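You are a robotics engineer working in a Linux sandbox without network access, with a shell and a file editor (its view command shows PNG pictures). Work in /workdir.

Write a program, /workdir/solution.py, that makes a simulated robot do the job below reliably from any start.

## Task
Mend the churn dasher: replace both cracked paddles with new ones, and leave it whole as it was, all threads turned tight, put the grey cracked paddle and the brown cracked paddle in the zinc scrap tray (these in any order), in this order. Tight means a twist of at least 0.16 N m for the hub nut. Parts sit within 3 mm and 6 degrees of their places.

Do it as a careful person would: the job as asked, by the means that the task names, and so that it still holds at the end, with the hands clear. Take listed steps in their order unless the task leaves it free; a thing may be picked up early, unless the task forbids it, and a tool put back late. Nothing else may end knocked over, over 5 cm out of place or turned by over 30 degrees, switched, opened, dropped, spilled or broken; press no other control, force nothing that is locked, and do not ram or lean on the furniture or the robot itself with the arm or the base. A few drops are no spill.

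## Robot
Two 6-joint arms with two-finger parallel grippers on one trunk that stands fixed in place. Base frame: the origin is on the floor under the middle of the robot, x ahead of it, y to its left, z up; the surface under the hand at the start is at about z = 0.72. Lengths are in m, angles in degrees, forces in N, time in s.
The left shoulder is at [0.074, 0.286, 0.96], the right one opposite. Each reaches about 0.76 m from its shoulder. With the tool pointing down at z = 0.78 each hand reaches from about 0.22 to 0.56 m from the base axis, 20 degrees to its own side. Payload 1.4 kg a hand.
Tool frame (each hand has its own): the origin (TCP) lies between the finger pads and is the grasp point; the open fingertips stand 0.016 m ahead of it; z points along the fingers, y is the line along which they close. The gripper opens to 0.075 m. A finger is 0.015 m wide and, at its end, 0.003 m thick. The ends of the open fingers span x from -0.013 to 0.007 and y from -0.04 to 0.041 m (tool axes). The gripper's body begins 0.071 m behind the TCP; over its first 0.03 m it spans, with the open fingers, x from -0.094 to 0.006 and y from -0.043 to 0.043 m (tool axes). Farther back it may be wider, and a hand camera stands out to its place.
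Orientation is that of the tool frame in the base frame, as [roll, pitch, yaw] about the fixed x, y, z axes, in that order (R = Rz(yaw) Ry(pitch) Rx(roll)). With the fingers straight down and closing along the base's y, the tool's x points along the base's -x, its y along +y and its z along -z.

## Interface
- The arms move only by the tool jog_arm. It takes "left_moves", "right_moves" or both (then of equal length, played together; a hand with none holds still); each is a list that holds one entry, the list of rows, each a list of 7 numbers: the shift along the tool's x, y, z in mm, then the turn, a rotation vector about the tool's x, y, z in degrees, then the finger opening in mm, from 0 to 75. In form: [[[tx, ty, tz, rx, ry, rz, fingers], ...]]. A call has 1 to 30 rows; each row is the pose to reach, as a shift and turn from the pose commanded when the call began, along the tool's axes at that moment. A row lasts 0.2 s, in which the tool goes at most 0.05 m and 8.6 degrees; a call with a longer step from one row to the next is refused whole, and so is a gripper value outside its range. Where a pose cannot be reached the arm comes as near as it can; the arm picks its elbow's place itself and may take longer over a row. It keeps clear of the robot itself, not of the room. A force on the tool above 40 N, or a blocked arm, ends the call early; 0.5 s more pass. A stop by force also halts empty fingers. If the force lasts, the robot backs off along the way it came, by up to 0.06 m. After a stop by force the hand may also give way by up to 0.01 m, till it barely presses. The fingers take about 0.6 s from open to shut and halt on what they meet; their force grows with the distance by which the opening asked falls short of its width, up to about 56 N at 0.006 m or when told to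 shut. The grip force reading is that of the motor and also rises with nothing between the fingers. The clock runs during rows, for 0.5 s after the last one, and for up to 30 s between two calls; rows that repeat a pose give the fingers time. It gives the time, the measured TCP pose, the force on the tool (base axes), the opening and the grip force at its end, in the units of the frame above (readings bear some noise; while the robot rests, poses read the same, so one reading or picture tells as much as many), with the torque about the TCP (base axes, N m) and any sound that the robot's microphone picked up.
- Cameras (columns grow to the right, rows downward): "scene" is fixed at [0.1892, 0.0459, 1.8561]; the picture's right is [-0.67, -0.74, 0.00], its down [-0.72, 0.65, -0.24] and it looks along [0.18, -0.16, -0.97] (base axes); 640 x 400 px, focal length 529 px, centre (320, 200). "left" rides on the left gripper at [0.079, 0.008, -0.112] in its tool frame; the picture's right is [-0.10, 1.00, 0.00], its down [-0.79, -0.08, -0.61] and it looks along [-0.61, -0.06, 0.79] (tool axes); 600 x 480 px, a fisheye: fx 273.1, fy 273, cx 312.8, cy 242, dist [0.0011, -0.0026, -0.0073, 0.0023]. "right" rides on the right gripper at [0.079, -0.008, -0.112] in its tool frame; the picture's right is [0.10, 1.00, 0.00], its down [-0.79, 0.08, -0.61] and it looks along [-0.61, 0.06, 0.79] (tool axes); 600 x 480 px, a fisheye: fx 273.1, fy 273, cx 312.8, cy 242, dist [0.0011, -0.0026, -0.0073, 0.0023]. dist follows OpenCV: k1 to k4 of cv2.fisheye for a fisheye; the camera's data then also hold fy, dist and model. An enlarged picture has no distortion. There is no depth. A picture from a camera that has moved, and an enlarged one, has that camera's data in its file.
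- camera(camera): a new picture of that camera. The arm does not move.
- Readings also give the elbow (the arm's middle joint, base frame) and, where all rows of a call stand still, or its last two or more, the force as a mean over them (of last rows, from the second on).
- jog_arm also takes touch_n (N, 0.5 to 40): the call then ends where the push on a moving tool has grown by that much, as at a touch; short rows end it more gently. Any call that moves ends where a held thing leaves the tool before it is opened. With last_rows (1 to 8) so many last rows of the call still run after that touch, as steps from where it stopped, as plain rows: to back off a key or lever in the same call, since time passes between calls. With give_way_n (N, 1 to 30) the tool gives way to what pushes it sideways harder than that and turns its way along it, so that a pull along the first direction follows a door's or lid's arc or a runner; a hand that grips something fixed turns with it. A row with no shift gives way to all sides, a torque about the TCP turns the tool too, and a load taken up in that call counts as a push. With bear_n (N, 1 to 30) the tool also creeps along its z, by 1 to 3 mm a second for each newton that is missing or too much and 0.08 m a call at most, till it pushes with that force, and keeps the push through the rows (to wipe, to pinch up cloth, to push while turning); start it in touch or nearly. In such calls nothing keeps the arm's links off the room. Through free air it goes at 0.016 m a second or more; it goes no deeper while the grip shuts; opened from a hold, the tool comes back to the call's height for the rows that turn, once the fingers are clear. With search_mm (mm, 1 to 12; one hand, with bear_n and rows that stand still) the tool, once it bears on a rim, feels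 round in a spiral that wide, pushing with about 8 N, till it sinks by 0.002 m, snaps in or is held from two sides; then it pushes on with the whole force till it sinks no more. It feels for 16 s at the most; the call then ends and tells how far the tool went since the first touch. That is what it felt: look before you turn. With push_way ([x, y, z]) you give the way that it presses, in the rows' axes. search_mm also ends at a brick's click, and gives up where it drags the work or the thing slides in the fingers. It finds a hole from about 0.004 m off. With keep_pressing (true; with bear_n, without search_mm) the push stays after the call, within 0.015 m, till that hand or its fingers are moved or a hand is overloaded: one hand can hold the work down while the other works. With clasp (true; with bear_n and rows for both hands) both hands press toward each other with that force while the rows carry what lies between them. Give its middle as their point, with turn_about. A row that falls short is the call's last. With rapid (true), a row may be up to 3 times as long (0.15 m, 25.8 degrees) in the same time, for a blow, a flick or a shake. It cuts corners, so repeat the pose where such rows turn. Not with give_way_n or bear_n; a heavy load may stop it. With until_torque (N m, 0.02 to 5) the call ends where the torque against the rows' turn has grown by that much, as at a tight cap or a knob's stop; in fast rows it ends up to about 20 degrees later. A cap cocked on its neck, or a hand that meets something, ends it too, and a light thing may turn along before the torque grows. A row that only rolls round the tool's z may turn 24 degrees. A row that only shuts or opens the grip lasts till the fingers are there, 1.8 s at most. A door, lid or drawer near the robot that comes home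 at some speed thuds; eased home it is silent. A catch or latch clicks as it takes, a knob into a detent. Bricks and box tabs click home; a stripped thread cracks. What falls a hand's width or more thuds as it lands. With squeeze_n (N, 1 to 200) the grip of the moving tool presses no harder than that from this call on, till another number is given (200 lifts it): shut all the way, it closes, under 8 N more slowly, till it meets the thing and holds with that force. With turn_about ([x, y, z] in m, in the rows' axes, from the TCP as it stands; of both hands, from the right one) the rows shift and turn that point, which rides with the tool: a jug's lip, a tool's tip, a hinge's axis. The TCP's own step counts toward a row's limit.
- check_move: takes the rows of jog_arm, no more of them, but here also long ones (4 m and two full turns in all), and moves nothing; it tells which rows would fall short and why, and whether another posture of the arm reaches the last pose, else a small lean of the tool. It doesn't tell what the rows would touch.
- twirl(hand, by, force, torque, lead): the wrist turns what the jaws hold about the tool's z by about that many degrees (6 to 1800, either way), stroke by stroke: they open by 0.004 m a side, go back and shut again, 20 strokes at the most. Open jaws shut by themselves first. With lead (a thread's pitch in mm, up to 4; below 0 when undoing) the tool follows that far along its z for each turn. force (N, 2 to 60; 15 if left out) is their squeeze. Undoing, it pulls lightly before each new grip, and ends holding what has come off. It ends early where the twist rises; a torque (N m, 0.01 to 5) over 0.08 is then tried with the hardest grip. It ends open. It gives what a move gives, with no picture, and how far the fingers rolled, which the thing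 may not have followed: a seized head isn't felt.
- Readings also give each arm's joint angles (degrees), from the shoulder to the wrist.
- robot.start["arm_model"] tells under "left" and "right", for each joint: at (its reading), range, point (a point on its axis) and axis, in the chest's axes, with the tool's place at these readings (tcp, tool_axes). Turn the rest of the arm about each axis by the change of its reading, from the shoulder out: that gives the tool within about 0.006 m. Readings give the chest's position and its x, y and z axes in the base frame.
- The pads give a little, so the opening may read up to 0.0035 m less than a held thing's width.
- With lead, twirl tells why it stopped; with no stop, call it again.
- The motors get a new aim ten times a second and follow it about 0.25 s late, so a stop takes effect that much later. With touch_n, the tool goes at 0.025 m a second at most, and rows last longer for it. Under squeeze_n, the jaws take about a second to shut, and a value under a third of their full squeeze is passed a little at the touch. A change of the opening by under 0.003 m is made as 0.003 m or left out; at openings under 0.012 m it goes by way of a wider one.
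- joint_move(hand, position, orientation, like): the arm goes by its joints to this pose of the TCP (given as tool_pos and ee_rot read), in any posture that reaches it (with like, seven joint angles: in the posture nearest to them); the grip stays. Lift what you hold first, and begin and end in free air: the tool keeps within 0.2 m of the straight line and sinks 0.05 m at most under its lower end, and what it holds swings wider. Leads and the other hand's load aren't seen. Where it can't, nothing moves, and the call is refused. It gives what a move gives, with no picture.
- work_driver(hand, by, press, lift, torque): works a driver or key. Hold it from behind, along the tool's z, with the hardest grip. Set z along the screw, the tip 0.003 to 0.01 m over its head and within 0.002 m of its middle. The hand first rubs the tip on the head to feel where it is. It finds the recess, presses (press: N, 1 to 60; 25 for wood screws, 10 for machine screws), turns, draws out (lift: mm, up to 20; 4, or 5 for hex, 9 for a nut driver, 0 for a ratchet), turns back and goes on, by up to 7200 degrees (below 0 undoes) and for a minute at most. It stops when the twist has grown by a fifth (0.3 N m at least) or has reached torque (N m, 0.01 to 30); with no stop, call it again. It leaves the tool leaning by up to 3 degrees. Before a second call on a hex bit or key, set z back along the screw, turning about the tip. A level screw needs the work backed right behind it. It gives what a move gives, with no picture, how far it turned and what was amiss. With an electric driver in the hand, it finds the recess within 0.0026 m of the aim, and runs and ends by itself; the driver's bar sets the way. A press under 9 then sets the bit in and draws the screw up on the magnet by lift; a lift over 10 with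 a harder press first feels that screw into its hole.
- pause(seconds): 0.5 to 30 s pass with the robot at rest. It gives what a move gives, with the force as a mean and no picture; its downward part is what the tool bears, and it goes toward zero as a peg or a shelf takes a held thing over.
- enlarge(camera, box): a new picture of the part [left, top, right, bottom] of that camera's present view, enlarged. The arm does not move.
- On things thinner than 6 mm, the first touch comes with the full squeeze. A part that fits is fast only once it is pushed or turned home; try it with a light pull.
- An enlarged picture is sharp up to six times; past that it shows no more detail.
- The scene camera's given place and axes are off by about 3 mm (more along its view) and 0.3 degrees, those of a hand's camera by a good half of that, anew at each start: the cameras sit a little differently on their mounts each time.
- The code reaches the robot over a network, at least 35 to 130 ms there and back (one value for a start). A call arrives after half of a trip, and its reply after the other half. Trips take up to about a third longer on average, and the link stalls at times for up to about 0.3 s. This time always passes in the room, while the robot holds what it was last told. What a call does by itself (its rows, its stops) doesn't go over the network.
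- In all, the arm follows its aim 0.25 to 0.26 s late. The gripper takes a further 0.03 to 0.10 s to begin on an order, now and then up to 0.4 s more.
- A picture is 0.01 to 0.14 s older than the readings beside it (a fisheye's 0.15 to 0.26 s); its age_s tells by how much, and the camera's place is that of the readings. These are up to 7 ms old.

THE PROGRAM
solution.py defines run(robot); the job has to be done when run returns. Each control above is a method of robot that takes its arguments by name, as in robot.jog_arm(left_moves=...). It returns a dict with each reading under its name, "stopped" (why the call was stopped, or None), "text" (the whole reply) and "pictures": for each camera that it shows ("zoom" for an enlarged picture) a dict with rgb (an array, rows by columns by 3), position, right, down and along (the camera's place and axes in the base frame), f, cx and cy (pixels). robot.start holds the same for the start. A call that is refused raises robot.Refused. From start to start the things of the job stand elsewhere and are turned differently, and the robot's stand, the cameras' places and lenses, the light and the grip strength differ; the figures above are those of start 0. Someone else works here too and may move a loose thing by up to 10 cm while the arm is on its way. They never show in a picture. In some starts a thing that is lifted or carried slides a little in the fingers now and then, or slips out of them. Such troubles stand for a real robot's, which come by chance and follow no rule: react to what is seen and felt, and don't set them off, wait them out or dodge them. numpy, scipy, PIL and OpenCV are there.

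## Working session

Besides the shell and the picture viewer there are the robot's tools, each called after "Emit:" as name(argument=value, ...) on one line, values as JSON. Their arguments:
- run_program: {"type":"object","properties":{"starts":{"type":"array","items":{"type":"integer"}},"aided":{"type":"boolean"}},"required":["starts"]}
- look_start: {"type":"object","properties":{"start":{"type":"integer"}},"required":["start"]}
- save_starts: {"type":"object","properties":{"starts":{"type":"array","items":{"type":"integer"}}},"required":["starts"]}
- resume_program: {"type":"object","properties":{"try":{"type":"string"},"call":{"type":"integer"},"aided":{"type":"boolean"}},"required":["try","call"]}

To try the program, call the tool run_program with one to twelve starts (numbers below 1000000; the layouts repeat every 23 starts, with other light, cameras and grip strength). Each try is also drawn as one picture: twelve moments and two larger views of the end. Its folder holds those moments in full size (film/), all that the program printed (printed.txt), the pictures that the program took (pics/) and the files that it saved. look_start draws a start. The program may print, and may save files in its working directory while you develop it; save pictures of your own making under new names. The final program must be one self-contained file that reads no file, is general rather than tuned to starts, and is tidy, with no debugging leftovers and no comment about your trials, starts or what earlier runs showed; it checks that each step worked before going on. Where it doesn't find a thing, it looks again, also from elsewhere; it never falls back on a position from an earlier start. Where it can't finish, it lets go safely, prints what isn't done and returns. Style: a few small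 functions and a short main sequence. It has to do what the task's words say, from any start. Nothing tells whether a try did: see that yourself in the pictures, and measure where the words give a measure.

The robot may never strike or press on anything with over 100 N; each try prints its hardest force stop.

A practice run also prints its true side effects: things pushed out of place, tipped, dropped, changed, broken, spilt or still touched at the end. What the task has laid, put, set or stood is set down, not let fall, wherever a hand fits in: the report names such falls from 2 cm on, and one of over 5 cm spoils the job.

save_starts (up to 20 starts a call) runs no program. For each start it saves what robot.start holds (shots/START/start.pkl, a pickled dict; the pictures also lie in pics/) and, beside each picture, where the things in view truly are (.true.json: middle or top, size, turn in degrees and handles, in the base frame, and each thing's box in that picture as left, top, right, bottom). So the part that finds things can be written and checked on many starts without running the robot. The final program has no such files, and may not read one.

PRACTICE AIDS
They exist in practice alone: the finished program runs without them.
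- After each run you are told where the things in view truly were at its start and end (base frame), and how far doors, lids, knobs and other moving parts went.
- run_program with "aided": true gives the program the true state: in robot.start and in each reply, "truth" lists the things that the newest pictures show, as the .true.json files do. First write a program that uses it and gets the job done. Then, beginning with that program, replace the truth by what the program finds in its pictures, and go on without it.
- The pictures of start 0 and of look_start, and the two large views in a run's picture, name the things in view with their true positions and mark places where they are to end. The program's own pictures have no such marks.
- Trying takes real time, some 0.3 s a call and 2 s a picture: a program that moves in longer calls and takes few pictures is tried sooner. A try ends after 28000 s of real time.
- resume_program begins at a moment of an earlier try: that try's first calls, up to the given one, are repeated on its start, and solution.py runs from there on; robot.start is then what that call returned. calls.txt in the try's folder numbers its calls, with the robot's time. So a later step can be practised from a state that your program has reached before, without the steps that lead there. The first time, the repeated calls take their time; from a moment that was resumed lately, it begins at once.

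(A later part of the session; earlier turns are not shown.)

```bash
cd /workdir; cut -c1-200 runs/011_start3/log.txt | sed -n 150,290p
```

```text
148 223.4 l back_off<release<set_down<fit_new 3 [301.6 221.4 832.0|-178.4 19.8 90.3] lag (-3.3 1.0 -4.5|0.9 0.8 0.4) F [-0. -2. -2.] Mz 0.04 op 36.0   
  LOOK new paddle  #149 [0.73 0.37] n119 d(-0.2 2.1 0.7|-0.1 0.6 0.1)  TRUE-EST [-2. -1.  0.] yaw -90.0/-90 tilt 0/0 cpu 0.2 
150 227.3 l withdraw<travel<pick<fit_new 14 [241.3 498.0 977.9|-179.5 0.5 -150.8] lag (1.3 -2.0 -2.1|-0.2 -0.7 -0.8) F [-1. -2. -2.] Mz 0.01 op 36.0   
151 233.7 r travel<pick<fit_new 29 [307.4 178.1 842.5|179.6 29.3 -91.3] lag (1.7 -5.3 3.2|-0.5 -0.0 -1.0) F [-2. -2.  1.] Mz 0.01 op 36.0   
  LOOK new paddle  #152 [0.6  0.21 0.2 ] n232 d(-17.4 15.7 2.8|0.0 -0.6 0.5)  TRUE-EST [ 15. -17.  -3.] yaw -90.0/-90 tilt 0/0 cpu 0.2 
!!! the new paddle has been moved
153 235.5 r travel<pick<fit_new 4 [289.7 197.2 851.2|-179.5 30.7 -89.1] lag (1.8 -2.0 9.4|0.8 -0.3 0.2) F [-3. -6. -0.] Mz 0.08 op 36.0   
  LOOK new paddle  #154 [0.65 0.64 0.2 ] n241 d(1.9 -5.2 1.9|1.0 0.4 -0.5)  TRUE-EST [ 13. -12.  -4.] yaw -90.0/-90 tilt 0/1 cpu 0.2 
155 237.0 r move<pick<fit_new 3 [289.3 202.0 815.8|179.6 29.9 -90.1] lag (1.7 -4.9 3.5|-0.2 -0.2 0.4) F [-2. -5. -1.] Mz 0.04 op 36.0   
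156 238.0 r move<pick<fit_new 2 [289.9 219.1 800.8|179.5 31.0 -90.5] lag (2.0 -3.8 4.1|-0.0 -0.0 0.2) F [-4. -6.  0.] Mz 0.03 op 36.0   
157 238.9 r fingers<pick<fit_new 1 [289.8 219.3 801.0|179.5 31.0 -90.4] lag (1.9 -3.6 4.3|-0.0 -0.0 0.3) F [-2. -4.  0.] Mz 0.06 op 7.8   
158 240.2 r pick<fit_new 3 [288.6 216.6 813.3|178.5 29.7 -91.2] lag (0.8 -7.3 -14.3|-1.5 0.7 -0.0) F [-2. -6. -1.] Mz 0.01 op 7.8   TRUE-EST [ 13. -11.  -5.] yaw -91.0/-91 tilt 2/1
  INSPECT new paddle  #159 [0.72 0.64 0.63] n138 d(-0.1 0.7 2.4|0.3 0.4 0.5)  TRUE-EST [ 13. -11.  -7.] yaw -91.0/-90 tilt 2/2 cpu 0.2 
160 245.4 r travel<mate<fit_new 21 [419.7 -190.6 957.4|179.0 30.1 134.8] lag (1.9 4.1 4.6|0.8 -0.7 0.7) F [-2.  1.  1.] Mz -0.01 op 7.8   TRUE-EST [ 2.  1. -2.] yaw 136.0/136 tilt 1/1
  LOOK dasher  #161 [0.68 0.53 0.22] n541 d(-3.2 -2.9 -2.2|-0.4 0.4 -0.1)  TRUE-EST [ 4.  1. -0.] yaw -90.0/-0 tilt 0/0 cpu 0.5 off [-0.   1.2 -1.3  2.7 -0.2 -1.3] mount (1.7 2.7 3.9|0.3 0.3 0.0)
162 247.1 r move<mate<fit_new 2 [413.6 -197.0 939.7|-178.5 29.8 135.1] lag (-0.9 2.4 3.3|0.7 0.1 0.6) F [-3. -1. -1.] Mz 0.00 op 7.8   TRUE-EST [ 2.  1. -2.] yaw 135.0/135 tilt 1/1
  INSPECT new paddle  #163 [0.66 0.58 0.57] n143 d(-0.5 0.6 0.4|0.0 0.2 -0.1)  TRUE-EST [ 3.  0. -2.] yaw 135.0/135 tilt 1/1 cpu 0.2 
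164 248.4 r move<mate<fit_new 2 [417.3 -195.2 932.8|-179.6 30.2 134.6] lag (-0.6 3.1 3.9|0.8 0.1 0.4) F [-0. -0.  1.] Mz -0.01 op 7.8   TRUE-EST [ 3.  0. -2.] yaw 135.0/135 tilt 0/0
165 249.5 r mate<fit_new 3 [417.3 -195.4 916.3|-179.7 30.3 134.4] lag (-0.3 3.1 5.3|0.9 -0.1 0.3) F [-0.  0.  1.] Mz -0.02 op 7.8   TRUE-EST [ 3. -1. -2.] yaw 135.0/135 tilt 1/0
166 251.5 r mate<fit_new 7 [417.6 -195.9 838.1|-179.9 30.4 134.2] lag (0.7 3.5 6.2|0.9 -0.3 0.2) F [-1.  1.  4.] Mz -0.01 op 7.8   TRUE-EST [ 3. -0. -0.] yaw 134.0/135 tilt 1/1
167 252.4 r fingers<release<mate<fit_new 1 [417.3 -196.4 837.0|-179.6 30.5 134.3] lag (0.5 3.0 5.1|0.7 -0.2 0.2) F [-2. -0.  1.] Mz 0.01 op 35.9   
168 253.6 r back_off<release<mate<fit_new 3 [396.8 -182.9 870.4|-178.1 30.1 134.9] lag (-3.4 -2.2 -6.7|0.0 1.4 0.4) F [-0. -0. -2.] Mz 0.02 op 35.9   
  LOOK dasher  #169 [0.6  0.26] n692 d(0.9 4.5 1.9|0.3 -0.4 0.5)  TRUE-EST [ 4. -3. -2.] yaw -90.0/0 tilt 0/0 cpu 0.6 off [-0.1  1.1 -1.3  2.8 -0.3 -1.3] mount (1.9 2.5 4.2|0.4 0.2 -0.0)
  GAUGE new paddle  #170 [0.72 0.53 0.5 ] n162 d(-0.2 -0.0 -0.1|0.0 -0.2 -0.5) => -0.1 TRUE-EST [ 4. -3. -2.] yaw 134.0/135 tilt 1/0 cpu 0.1 
===== screw_on_nut at call 170
171 258.6 r travel<pick<screw_on_nut 18 [438.9 -435.8 794.4|-180.0 16.7 -111.4] lag (-0.3 0.5 2.4|-0.6 -0.0 -0.1) F [-4.  2.  0.] Mz -0.01 op 59.8   
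  LOOK hub nut  #172 [0.6  0.58 0.55] n128 d(-1.7 1.7 -1.5|-0.3 0.2 -0.5)  TRUE-EST [7. 2. 3.] yaw -47.0/-112 tilt 0/1 cpu 0.2 
173 260.1 r move<pick<screw_on_nut 3 [442.8 -433.0 770.2|-179.7 16.9 -111.6] lag (2.3 -5.4 6.2|-0.8 -0.6 0.1) F [-0. -1.  1.] Mz 0.04 op 59.8   
174 261.3 r move<pick<screw_on_nut 3 [442.2 -421.0 742.5|179.9 16.9 -112.0] lag (2.3 -5.8 5.9|-0.8 -0.8 0.1) F [-0. -0.  2.] Mz 0.04 op 59.8   
175 262.4 r fingers<pick<screw_on_nut 1 [441.3 -420.1 741.1|179.6 17.0 -112.2] lag (1.4 -4.9 4.4|-0.6 -0.6 -0.1) F [-1. -0.  2.] Mz -0.02 op 30.3   
176 263.6 r pick<screw_on_nut 3 [432.1 -416.8 756.8|177.5 16.9 -112.8] lag (-6.6 -2.0 -8.4|-0.2 1.3 0.1) F [-1.  1. -2.] Mz 0.02 op 30.3   TRUE-EST [7. 2. 1.] yaw -47.0/-112 tilt 2/3
  INSPECT hub nut  #177 [0.25 0.15 0.14] n98 d(1.4 3.8 0.9|9.0 -3.4 -0.4)  TRUE-EST [ 6. -0.  0.] yaw -47.0/-112 tilt 2/9 cpu 0.2 
178 267.0 r travel<mate<screw_on_nut 13 [449.0 -231.2 918.9|-179.4 8.9 -119.5] lag (-0.5 -2.6 1.2|0.2 -0.2 -0.0) F [-1.  0.  0.] Mz 0.03 op 30.3   TRUE-EST [ 5. -3. -0.] yaw -54.0/-120 tilt 8/1
  LOOK dasher  #179 [0.67 0.25 0.24] n616 d(-1.8 0.3 -1.9|-0.1 0.3 0.0)  TRUE-EST [ 6. -3. -0.] yaw -90.0/1 tilt 0/0 cpu 0.5 off [-0.1  1.  -1.1  2.7 -0.4 -1.5] mount (1.8 2.3 3.9|0.4 0.3 0.0)
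180 268.7 r move<mate<screw_on_nut 2 [450.4 -227.2 911.0|-179.3 9.2 -119.1] lag (1.6 -1.5 6.4|0.7 -1.0 0.2) F [2. 0. 1.] Mz 0.01 op 29.8   TRUE-EST [ 6. -3. -0.] yaw -49.0/-119 tilt 8/1
  INSPECT hub nut  #181 [0.25 0.21 0.19] n98 d(0.4 0.6 -0.0|1.6 -1.1 0.0)  TRUE-EST [ 6. -3. -0.] yaw -49.0/-119 tilt 8/3 cpu 0.2 
182 270.2 r move<mate<screw_on_nut 3 [446.4 -228.6 894.5|179.5 5.9 -119.6] lag (-0.1 -1.7 2.7|0.6 -0.2 0.1) F [-3.  1.  2.] Mz 0.05 op 29.8   TRUE-EST [ 6. -3.  0.] yaw -49.0/-120 tilt 11/1
183 270.9 r move<mate<screw_on_nut 1 [446.6 -228.4 894.9|179.6 5.8 -119.6] lag (-1.8 -1.8 -0.5|0.3 0.5 -0.0) F [-2. -1. -1.] Mz 0.06 op 29.8   TRUE-EST [ 6. -3. -0.] yaw -49.0/-120 tilt 11/1
184 271.7 r move<mate<screw_on_nut 1 [447.5 -228.3 895.2|179.8 6.0 -119.5] lag (-2.5 -1.8 -3.5|0.2 1.0 -0.1) F [-1. -1. -1.] Mz 0.01 op 29.8   TRUE-EST [ 7. -3. -0.] yaw -49.0/-119 tilt 11/1
185 272.8 r mate<screw_on_nut 3 [452.4 -227.0 892.7|-179.3 6.8 -119.4] lag (2.3 -0.5 12.3|0.4 -0.2 -0.1) F [4. 1. 8.] Mz 0.03 op 29.8   TRUE-EST [ 5. -3.  1.] yaw -50.0/-120 tilt 10/1
186 289.6 r feel_round<mate<screw_on_nut 1 [451.1 -226.6 892.7|-175.1 10.0 -118.3] lag (0.7 -0.1 12.8|1.3 -5.3 0.4) F [-3. -2.  6.] Mz 0.06 op 29.8   TRUE-EST [ 7. -4.  1.] yaw -49.0/-119 tilt 9/6
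187 290.5 r move<mate<screw_on_nut 2 [446.6 -227.2 889.0|179.4 5.4 -119.2] lag (-1.7 1.2 -17.1|-0.6 1.1 0.3) F [-2. -0. -2.] Mz 0.03 op 29.8   TRUE-EST [ 9. -3.  1.] yaw -49.0/-119 tilt 12/1
  INSPECT hub nut  #188 [0.24 0.23 0.19] n98 d(0.1 0.2 -0.1|0.4 -0.3 0.0)  TRUE-EST [ 9. -3.  1.] yaw -49.0/-119 tilt 12/1 cpu 0.2 
189 291.8 r move<mate<screw_on_nut 2 [447.1 -228.5 893.7|179.1 5.0 -119.6] lag (-2.5 1.2 -21.7|-0.9 2.4 0.3) F [-2. -1. -1.] Mz 0.01 op 29.8   TRUE-EST [ 8. -1.  0.] yaw -49.0/-119 tilt 12/1
190 292.6 r move<mate<screw_on_nut 1 [446.9 -228.8 895.0|179.1 5.1 -119.6] lag (-3.7 0.8 -25.0|-1.2 3.6 0.2) F [ 5.  1. -0.] Mz 0.00 op 29.8   TRUE-EST [ 7. -1. -0.] yaw -49.0/-119 tilt 12/1
191 293.5 r move<mate<screw_on_nut 1 [440.3 -230.1 897.6|178.5 4.7 -119.8] lag (-11.6 -0.9 -26.0|-1.5 5.5 0.1) F [ 1.  0. -1.] Mz 0.03 op 29.8   TRUE-EST [ 6. -2. -1.] yaw -49.0/-120 tilt 13/2
192 294.6 r mate<screw_on_nut 3 [439.5 -230.5 895.1|178.9 5.0 -119.7] lag (-13.6 -1.5 -10.6|-1.4 5.0 0.1) F [4. 1. 6.] Mz 0.06 op 29.8   TRUE-EST [ 6. -1.  1.] yaw -49.0/-120 tilt 12/2
193 311.4 r feel_round<mate<screw_on_nut 1 [436.9 -227.5 892.9|-176.5 8.9 -119.1] lag (-16.4 1.5 -12.1|-0.1 -0.9 0.1) F [-3. -0.  4.] Mz 0.07 op 29.8   TRUE-EST [ 7. -4.  1.] yaw -50.0/-119 tilt 9/5
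194 312.3 r move<mate<screw_on_nut 2 [439.1 -227.9 894.6|178.2 3.8 -119.8] lag (-9.3 0.5 -11.9|-0.9 2.6 -0.2) F [-4. -1.  1.] Mz -0.01 op 29.8   TRUE-EST [ 8. -3.  1.] yaw -49.0/-120 tilt 13/3
  INSPECT hub nut  #195 [0.22 0.2  0.19] n99 d(0.2 0.4 -0.3|0.7 -0.5 -0.0)  TRUE-EST [ 8. -3.  2.] yaw -49.0/-120 tilt 13/2 cpu 0.2 
196 313.6 r move<mate<screw_on_nut 2 [440.9 -229.1 894.7|178.4 3.9 -119.9] lag (-16.6 0.0 -16.5|-1.1 4.6 -0.6) F [-2.  0.  1.] Mz -0.03 op 29.8   TRUE-EST [ 6. -2.  2.] yaw -49.0/-120 tilt 13/2
197 314.5 r move<mate<screw_on_nut 2 [443.1 -228.8 895.1|178.3 4.0 -119.8] lag (-21.6 -0.2 -20.8|-1.1 6.6 -0.7) F [1. 1. 0.] Mz -0.07 op 29.8   TRUE-EST [ 5. -1.  1.] yaw -49.0/-120 tilt 13/2
198 315.5 r move<mate<screw_on_nut 2 [450.7 -227.5 894.7|179.8 5.1 -119.6] lag (-19.1 0.8 -25.3|-0.9 6.7 -0.8) F [ 2.  1. -0.] Mz -0.01 op 29.8   TRUE-EST [ 5. -1. -0.] yaw -49.0/-120 tilt 12/0
199 316.6 r mate<screw_on_nut 3 [449.4 -228.6 888.2|-179.6 5.1 -119.6] lag (-21.4 -0.5 -13.8|-1.2 6.1 -0.9) F [3. 2. 7.] Mz 0.00 op 29.8   TRUE-EST [ 5. -1.  1.] yaw -49.0/-120 tilt 11/0
200 317.6 r fingers<release<mate<screw_on_nut 1 [449.7 -228.2 884.0|-179.4 5.3 -119.4] lag (-21.1 -0.1 -18.0|-1.1 5.9 -0.7) F [1. 1. 1.] Mz -0.04 op 59.8   
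201 318.7 r back_off<release<mate<screw_on_nut 3 [448.2 -229.7 922.6|179.7 4.3 -119.6] lag (-18.2 2.8 -33.1|-1.4 7.9 -0.8) F [-1. -0. -2.] Mz -0.06 op 59.8   
  LOOK dasher  #202 [0.6] n783 d(0.4 -1.8 1.6|0.1 -0.0 -0.2)  TRUE-EST [ 5. -2. -1.] yaw -90.0/0 tilt 0/0 cpu 0.5 off [-0.1  1.2 -1.2  2.6 -0.4 -1.5] mount (1.8 2.7 3.9|0.4 0.3 0.0)
  GAUGE hub nut  #203 [0.55 0.54 0.22] n130 d(0.2 0.3 5.2|-0.1 0.4 0.0) => 5.2 TRUE-EST [ 4. -2.  1.] yaw -50.0/-120 tilt 0/0 cpu 0.2 
204 321.8 r travel<reach_nut<tighten<screw_on_ 8 [415.6 -224.7 902.8|-178.8 10.8 179.5] lag (-18.7 3.2 -22.6|-1.0 7.2 0.5) F [ 1.  0. -1.] Mz 0.04 op 59.8   TRUE-EST [ 4. -2.  1.] yaw -50.0/-120 tilt 
  LOOK dasher  #205 [0.52 0.3 ] n671 d(1.7 -1.5 -1.0|0.2 -0.4 -0.6)  TRUE-EST [ 4. -0. -0.] yaw -90.0/-0 tilt 0/0 cpu 0.5 off [-0.1  1.2 -1.2  2.7 -0.4 -1.5] mount (1.9 2.6 3.8|0.4 0.2 -0.0)
  GAUGE hub nut  #206 [0.51 0.23 0.19] n125 d(1.0 0.2 7.4|0.0 1.0 -0.0) => 7.4 TRUE-EST [ 4.  0. -0.] yaw -50.0/-0 tilt 0/0 cpu 0.1 
207 323.8 r move<reach_nut<tighten<screw_on_nu 3 [448.7 -228.4 895.5|-179.9 18.8 178.1] lag (-18.5 3.8 -21.8|-0.8 6.4 -0.2) F [-0.  1.  1.] Mz -0.05 op 59.8   TRUE-EST [ 4.  0. -0.] yaw -50.0/-0 tilt 
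208 325.6 r stroke<tighten<screw_on_nut 6 [449.8 -233.7 890.9|-179.1 17.1 -65.2] lag (-21.9 0.4 -21.9|-1.0 6.2 -0.6) F [-5.  0. -1.] Mz -0.03 op 59.8   TRUE-EST [ 4.  0. -0.] yaw -50.0/-0 tilt 0/0
209 326.3 r move<stroke<tighten<screw_on_nut 1 [451.9 -232.0 888.4|-179.8 17.7 -65.0] lag (-21.5 -1.6 -21.9|-1.2 5.9 -1.1) F [-6. -0. -1.] Mz -0.08 op 59.8   TRUE-EST [ 4.  0. -0.] yaw -50.0/-0 tilt 0
210 329.5 r stroke<tighten<screw_on_nut 10 [447.4 -225.3 885.6|-179.6 18.1 85.2] lag (-3.3 0.7 1.7|-0.0 0.4 -0.4) F [-3. -1.  7.] Mz 0.07 op 30.9   TRUE-EST [ 4.  0. -1.] yaw 101.0/-0 tilt 0/0
211 332.0 r stroke<tighten<screw_on_nut 10 [451.5 -229.8 887.4|-180.0 17.8 -64.7] lag (-22.0 0.7 -22.2|-1.2 6.1 -0.7) F [-4.  0. -1.] Mz -0.05 op 60.0   TRUE-EST [ 4.  0. -1.] yaw 101.0/-0 tilt 0/0
212 335.2 r stroke<tighten<screw_on_nut 10 [447.1 -226.9 884.8|-179.6 18.5 85.2] lag (-3.6 -0.9 1.5|-0.4 0.4 -0.4) F [-2. -3.  7.] Mz 0.12 op 30.8   TRUE-EST [ 4.  0. -2.] yaw -108.0/-0 tilt 0/0
213 337.7 r stroke<tighten<screw_on_nut 10 [452.0 -229.5 887.2|-180.0 17.9 -64.8] lag (-21.5 1.0 -21.7|-1.1 6.1 -0.8) F [-6. -0. -2.] Mz -0.04 op 59.8   TRUE-EST [ 4.  0. -2.] yaw -108.0/-0 tilt 0/0
214 340.9 r stroke<tighten<screw_on_nut 10 [447.0 -227.6 884.1|-179.5 18.6 85.0] lag (-3.7 -1.6 1.6|-0.5 0.4 -0.6) F [-3. -1.  8.] Mz 0.12 op 29.9   TRUE-EST [ 4.  0. -3.] yaw 48.0/-0 tilt 0/0
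215 343.5 r stroke<tighten<screw_on_nut 10 [452.0 -228.4 886.6|-179.9 17.9 -64.7] lag (-21.6 2.1 -21.5|-1.1 6.0 -0.8) F [ 1.  0. -0.] Mz -0.08 op 59.8   TRUE-EST [ 4.  0. -3.] yaw 48.0/-0 tilt 0/0
216 346.4 r stroke<tighten<screw_on_nut 10 [446.9 -227.1 883.6|-179.7 18.6 84.9] lag (-3.8 -1.1 1.8|-0.5 0.3 -0.6) F [-3. -3.  7.] Mz 0.08 op 29.9   TRUE-EST [ 4.  0. -3.] yaw -165.0/-0 tilt 0/0
217 348.9 r stroke<tighten<screw_on_nut 10 [451.4 -229.5 885.0|179.9 17.9 -64.6] lag (-22.2 1.0 -22.4|-1.2 6.2 -0.6) F [-5. -1. -1.] Mz -0.06 op 60.0   TRUE-EST [ 4.  0. -3.] yaw -165.0/-0 tilt 0/0
218 352.1 r stroke<tighten<screw_on_nut 10 [447.0 -227.0 882.0|-179.9 18.4 84.9] lag (-3.8 -1.0 1.0|-0.3 0.1 -0.6) F [-4. -1.  6.] Mz 0.11 op 30.3   TRUE-EST [ 4.  0. -4.] yaw -20.0/-0 tilt 0/0
219 354.6 r stroke<tighten<screw_on_nut 10 [450.8 -230.1 885.1|179.9 17.9 -64.7] lag (-22.9 0.4 -21.6|-1.2 6.2 -0.7) F [-5. -0. -1.] Mz -0.04 op 60.2   TRUE-EST [ 4.  0. -4.] yaw -20.0/-0 tilt 0/0
220 357.8 r stroke<tighten<screw_on_nut 10 [446.9 -226.5 882.1|-179.3 18.7 85.0] lag (-3.8 -0.5 1.8|-0.6 0.6 -0.6) F [-2. -0.  7.] Mz 0.06 op 30.4   TRUE-EST [ 4.  0. -5.] yaw 127.0/-0 tilt 0/0
221 360.4 r stroke<tighten<screw_on_nut 10 [451.1 -229.9 883.7|-179.9 17.9 -64.8] lag (-22.6 0.6 -22.2|-1.1 6.0 -0.9) F [-0.  1.  0.] Mz -0.07 op 60.4   TRUE-EST [ 4.  0. -5.] yaw 130.0/-0 tilt 0/0
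222 363.6 r stroke<tighten<screw_on_nut 10 [446.8 -226.4 880.8|-179.6 18.4 85.0] lag (-3.9 -0.4 1.3|-0.3 0.4 -0.6) F [-3. -2.  7.] Mz 0.09 op 30.9   TRUE-EST [ 4.  0. -6.] yaw -81.0/-0 tilt 0/0
223 366.2 r stroke<tighten<screw_on_nut 10 [451.1 -229.8 882.7|-179.9 17.9 -64.6] lag (-22.6 0.7 -22.5|-1.1 6.0 -0.7) F [-3. -0. -1.] Mz -0.04 op 59.8   TRUE-EST [ 4.  0. -5.] yaw -73.0/-0 tilt 0/0
224 369.1 r stroke<tighten<screw_on_nut 10 [446.6 -227.4 880.1|-179.7 18.5 84.8] lag (-4.1 -1.4 1.3|-0.4 0.3 -0.7) F [-1. -2.  7.] Mz 0.08 op 29.9   TRUE-EST [ 4.  0. -6.] yaw 84.0/-0 tilt 0/0
225 371.7 r stroke<tighten<screw_on_nut 10 [450.7 -229.4 882.4|-180.0 17.7 -64.9] lag (-23.1 1.1 -22.1|-1.2 6.1 -0.9) F [-6. -0. -1.] Mz -0.06 op 59.8   TRUE-EST [ 4.  0. -6.] yaw 84.0/-0 tilt 0/0
226 374.6 r stroke<tighten<screw_on_nut 10 [446.8 -226.6 879.8|-179.5 18.7 85.0] lag (-3.9 -0.6 1.6|-0.6 0.4 -0.6) F [-2. -2.  7.] Mz 0.10 op 29.9   TRUE-EST [ 4.  0. -7.] yaw -129.0/-0 tilt 0/0
227 377.2 r stroke<tighten<screw_on_nut 10 [451.0 -229.8 882.7|-180.0 18.0 -64.5] lag (-22.8 0.6 -21.1|-1.1 6.2 -0.5) F [-5.  0. -1.] Mz -0.07 op 60.0   TRUE-EST [ 4.  0. -7.] yaw -129.0/-0 tilt 0/0
228 380.3 r stroke<tighten<screw_on_nut 10 [446.8 -227.1 879.2|-179.8 18.5 84.8] lag (-3.9 -1.1 1.9|-0.4 0.2 -0.7) F [-4. -1.  7.] Mz 0.13 op 30.3   TRUE-EST [ 4.  0. -8.] yaw 16.0/-0 tilt 0/0
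229 382.9 r stroke<tighten<screw_on_nut 10 [451.1 -229.7 881.7|-180.0 18.0 -64.5] lag (-22.8 0.7 -21.3|-1.1 6.2 -0.5) F [-5. -1. -1.] Mz -0.08 op 60.2   TRUE-EST [ 4.  0. -8.] yaw 16.0/-0 tilt 0/0
230 385.6 r stroke<tighten<screw_on_nut 10 [446.9 -226.9 879.2|-179.5 18.6 85.1] lag (-3.8 -0.9 2.6|-0.5 0.4 -0.5) F [-2. -1.  6.] Mz 0.09 op 30.3   TRUE-EST [ 4.  0. -8.] yaw 162.0/-0 tilt 0/0
231 388.2 r stroke<tighten<screw_on_nut 10 [451.0 -229.7 881.0|179.9 18.0 -64.7] lag (-22.9 0.7 -21.9|-1.1 6.2 -0.7) F [-6. -0. -2.] Mz -0.06 op 60.4   TRUE-EST [ 4.  0. -8.] yaw 166.0/-0 tilt 0/0
232 390.1 r stroke<tighten<screw_on_nut 10 [450.9 -226.6 878.2|180.0 18.3 -119.3] lag (-2.3 -0.3 2.5|-7.3 -0.7 155.0) F [-2.  0.  1.] Mz -0.02 op 30.1 stopped in row 4 (right hand): the torque grew by
233 391.0 r fingers<tighten<screw_on_nut 1 [451.0 -227.1 878.2|180.0 18.3 -119.4] lag (0.1 -0.5 0.0|-0.0 0.0 -0.1) F [-0. -0. -0.] Mz 0.03 op 60.2   TRUE-EST [ 4.  0. -9.] yaw 135.0/-0 tilt 0/0
234 392.4 r back_off<tighten<screw_on_nut 4 [459.5 -240.1 939.3|-176.1 20.4 -117.9] lag (-3.8 2.5 -9.1|-0.5 2.0 -0.4) F [-1. -0. -2.] Mz -0.03 op 60.2   TRUE-EST [ 4.  0. -9.] yaw 135.0/-0 tilt 0/0
235 394.5 r travel<reach_nut<tighten<screw_on_ 8 [434.0 -229.6 921.4|-179.9 16.8 178.7] lag (-0.5 -1.8 -3.0|-0.1 1.2 -0.1) F [6. 0. 2.] Mz 0.08 op 60.2   TRUE-EST [ 4.  0. -9.] yaw 135.0/-0 tilt 0/0
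  LOOK dasher  #236 [0.55 0.27] n716 d(2.0 1.6 -0.6|-0.1 0.3 -0.1)  TRUE-EST [ 2. -2.  0.] yaw -90.0/-0 tilt 0/0 cpu 0.5 off [-0.   1.1 -1.2  2.7 -0.4 -1.5] mount (1.9 2.4 3.8|0.4 0.2 -0.0)
  GAUGE hub nut  #237 [0.52 0.17 0.15] n127 d(-0.9 -0.0 0.3|0.2 0.5 -0.0) => 0.3 TRUE-EST [ 2. -2. -1.] yaw 135.0/-0 tilt 0/0 cpu 0.1 
238 396.6 r move<reach_nut<tighten<screw_on_nu 4 [449.4 -226.2 892.7|179.8 18.8 178.5] lag (0.3 -0.0 5.8|0.1 0.4 -0.3) F [ 0. -1.  1.] Mz 0.04 op 60.2   TRUE-EST [ 2. -2. -1.] yaw 135.0/-0 tilt 0/0
239 397.3 r move<tighten<screw_on_nut 1 [447.5 -228.0 881.7|179.9 18.4 178.4] lag (-0.4 0.1 6.0|0.2 -0.0 -0.7) F [-1.  0.  1.] Mz -0.03 op 60.2   TRUE-EST [ 2. -2. -1.] yaw 135.0/-0 tilt 0/0
240 398.8 r fingers<tighten<screw_on_nut 1 [447.0 -228.3 880.7|-179.7 18.4 178.8] lag (-0.9 -0.2 5.0|-0.1 -0.1 -0.4) F [-1.  0.  1.] Mz -0.05 op 30.3   TRUE-EST [ 2. -2. -1.] yaw 135.0/-0 tilt 0/0
241 399.7 r tighten<screw_on_nut 2 [446.3 -226.9 880.4|-179.8 18.5 173.1] lag (-0.2 0.5 5.4|0.1 0.3 2.0) F [-1. -1.  2.] Mz 0.36 op 29.8   TRUE-EST [ 2. -2. -1.] yaw 135.0/-0 tilt 0/0
242 400.5 r tighten<screw_on_nut 1 [446.2 -226.9 880.4|-179.9 18.5 171.0] lag (-0.3 0.0 5.4|0.1 0.2 4.0) F [-1. -2.  3.] Mz 0.64 op 29.6   TRUE-EST [ 2. -2. -1.] yaw 135.0/-0 tilt 0/0
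243 401.6 r fingers<tighten<screw_on_nut 1 [447.0 -226.2 880.3|179.8 18.9 167.6] lag (0.5 0.7 5.4|0.4 -0.2 0.7) F [-1. -1.  1.] Mz 0.08 op 59.7   TRUE-EST [ 2. -2. -1.] yaw 135.0/-0 tilt 0/0
244 402.8 r back_off<tighten<screw_on_nut 3 [428.2 -225.0 914.0|-179.6 17.7 167.9] lag (-3.1 -2.2 -7.9|-0.2 1.7 -0.2) F [-0.  0. -2.] Mz 0.03 op 59.7   TRUE-EST [ 2. -2. -1.] yaw 135.0/-0 tilt 0/0
===== scrap 1 at call 244
245 406.6 r travel<pick<scrap 16 [312.9 -395.2 815.4|176.9 -59.8 63.3] lag (-2.5 -0.8 2.7|-1.6 0.4 0.4) F [0. 1. 1.] Mz 0.05 op 74.6   
  LOOK brown paddle  #246 [0.32 0.27 0.19] n217 d(-13.5 -2.2 1.0|0.9 1.0 -6.6) NONE TRUE-EST [-1.  2. -4.] yaw 150.0/150 tilt 0/1 cpu 0.2 
!!! the brown paddle is not where it was
247 410.4 r travel<overlook<outlooks<find 14 [337.9 -349.9 918.7|179.8 13.8 169.2] lag (-4.2 0.1 -1.5|0.4 1.2 -0.7) F [-1. -1. -0.] Mz -0.03 op 74.6   
  FIND brown paddle  #248 [0.77 0.74 0.66] n54 d(-128.0 71.0 39.0|86.1 -31.0 -30.8) #249 [0.75 0.74 0.19] n49 d(39.0 18.8 -39.0|98.4 1.4 71.2)  TRUE-EST [ -9. -62.  83.] yaw 45.0/-133 tilt 0/90 cpu 6.
250 421.7 r travel<pick<scrap 21 [460.4 -111.3 780.4|-176.7 -27.0 -45.3] lag (-2.1 -2.3 2.1|0.6 0.7 -0.7) F [-1. -2.  2.] Mz -0.02 op 74.6   
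  LOOK brown paddle  #251 [0.1  0.07 0.05] n152 d(-39.0 -15.6 -0.2|0.0 0.0 -0.8) NONE TRUE-EST [ -9. -62.  83.] yaw 45.0/-133 tilt 0/90 cpu 0.2 
!!! the brown paddle is not where it was
251 421.7 r travel<overlook<outlooks<find 14 [460.4 -111.3 780.4|-176.7 -27.0 -45.3] lag (-38.5 24.3 -138.3|-53.2 5.1 106.3) F [-1. -2.  2.] Mz -0.02 op 74.6   
  FIND brown paddle  raised TRUE-EST [ -9. -62.  83.] yaw 45.0/-133 tilt 0/90 cpu 0.0 [495.9 -136.2 726.0|-90.0 3.0 -133.0]
end at 251 of 252 (jog_arm)
```

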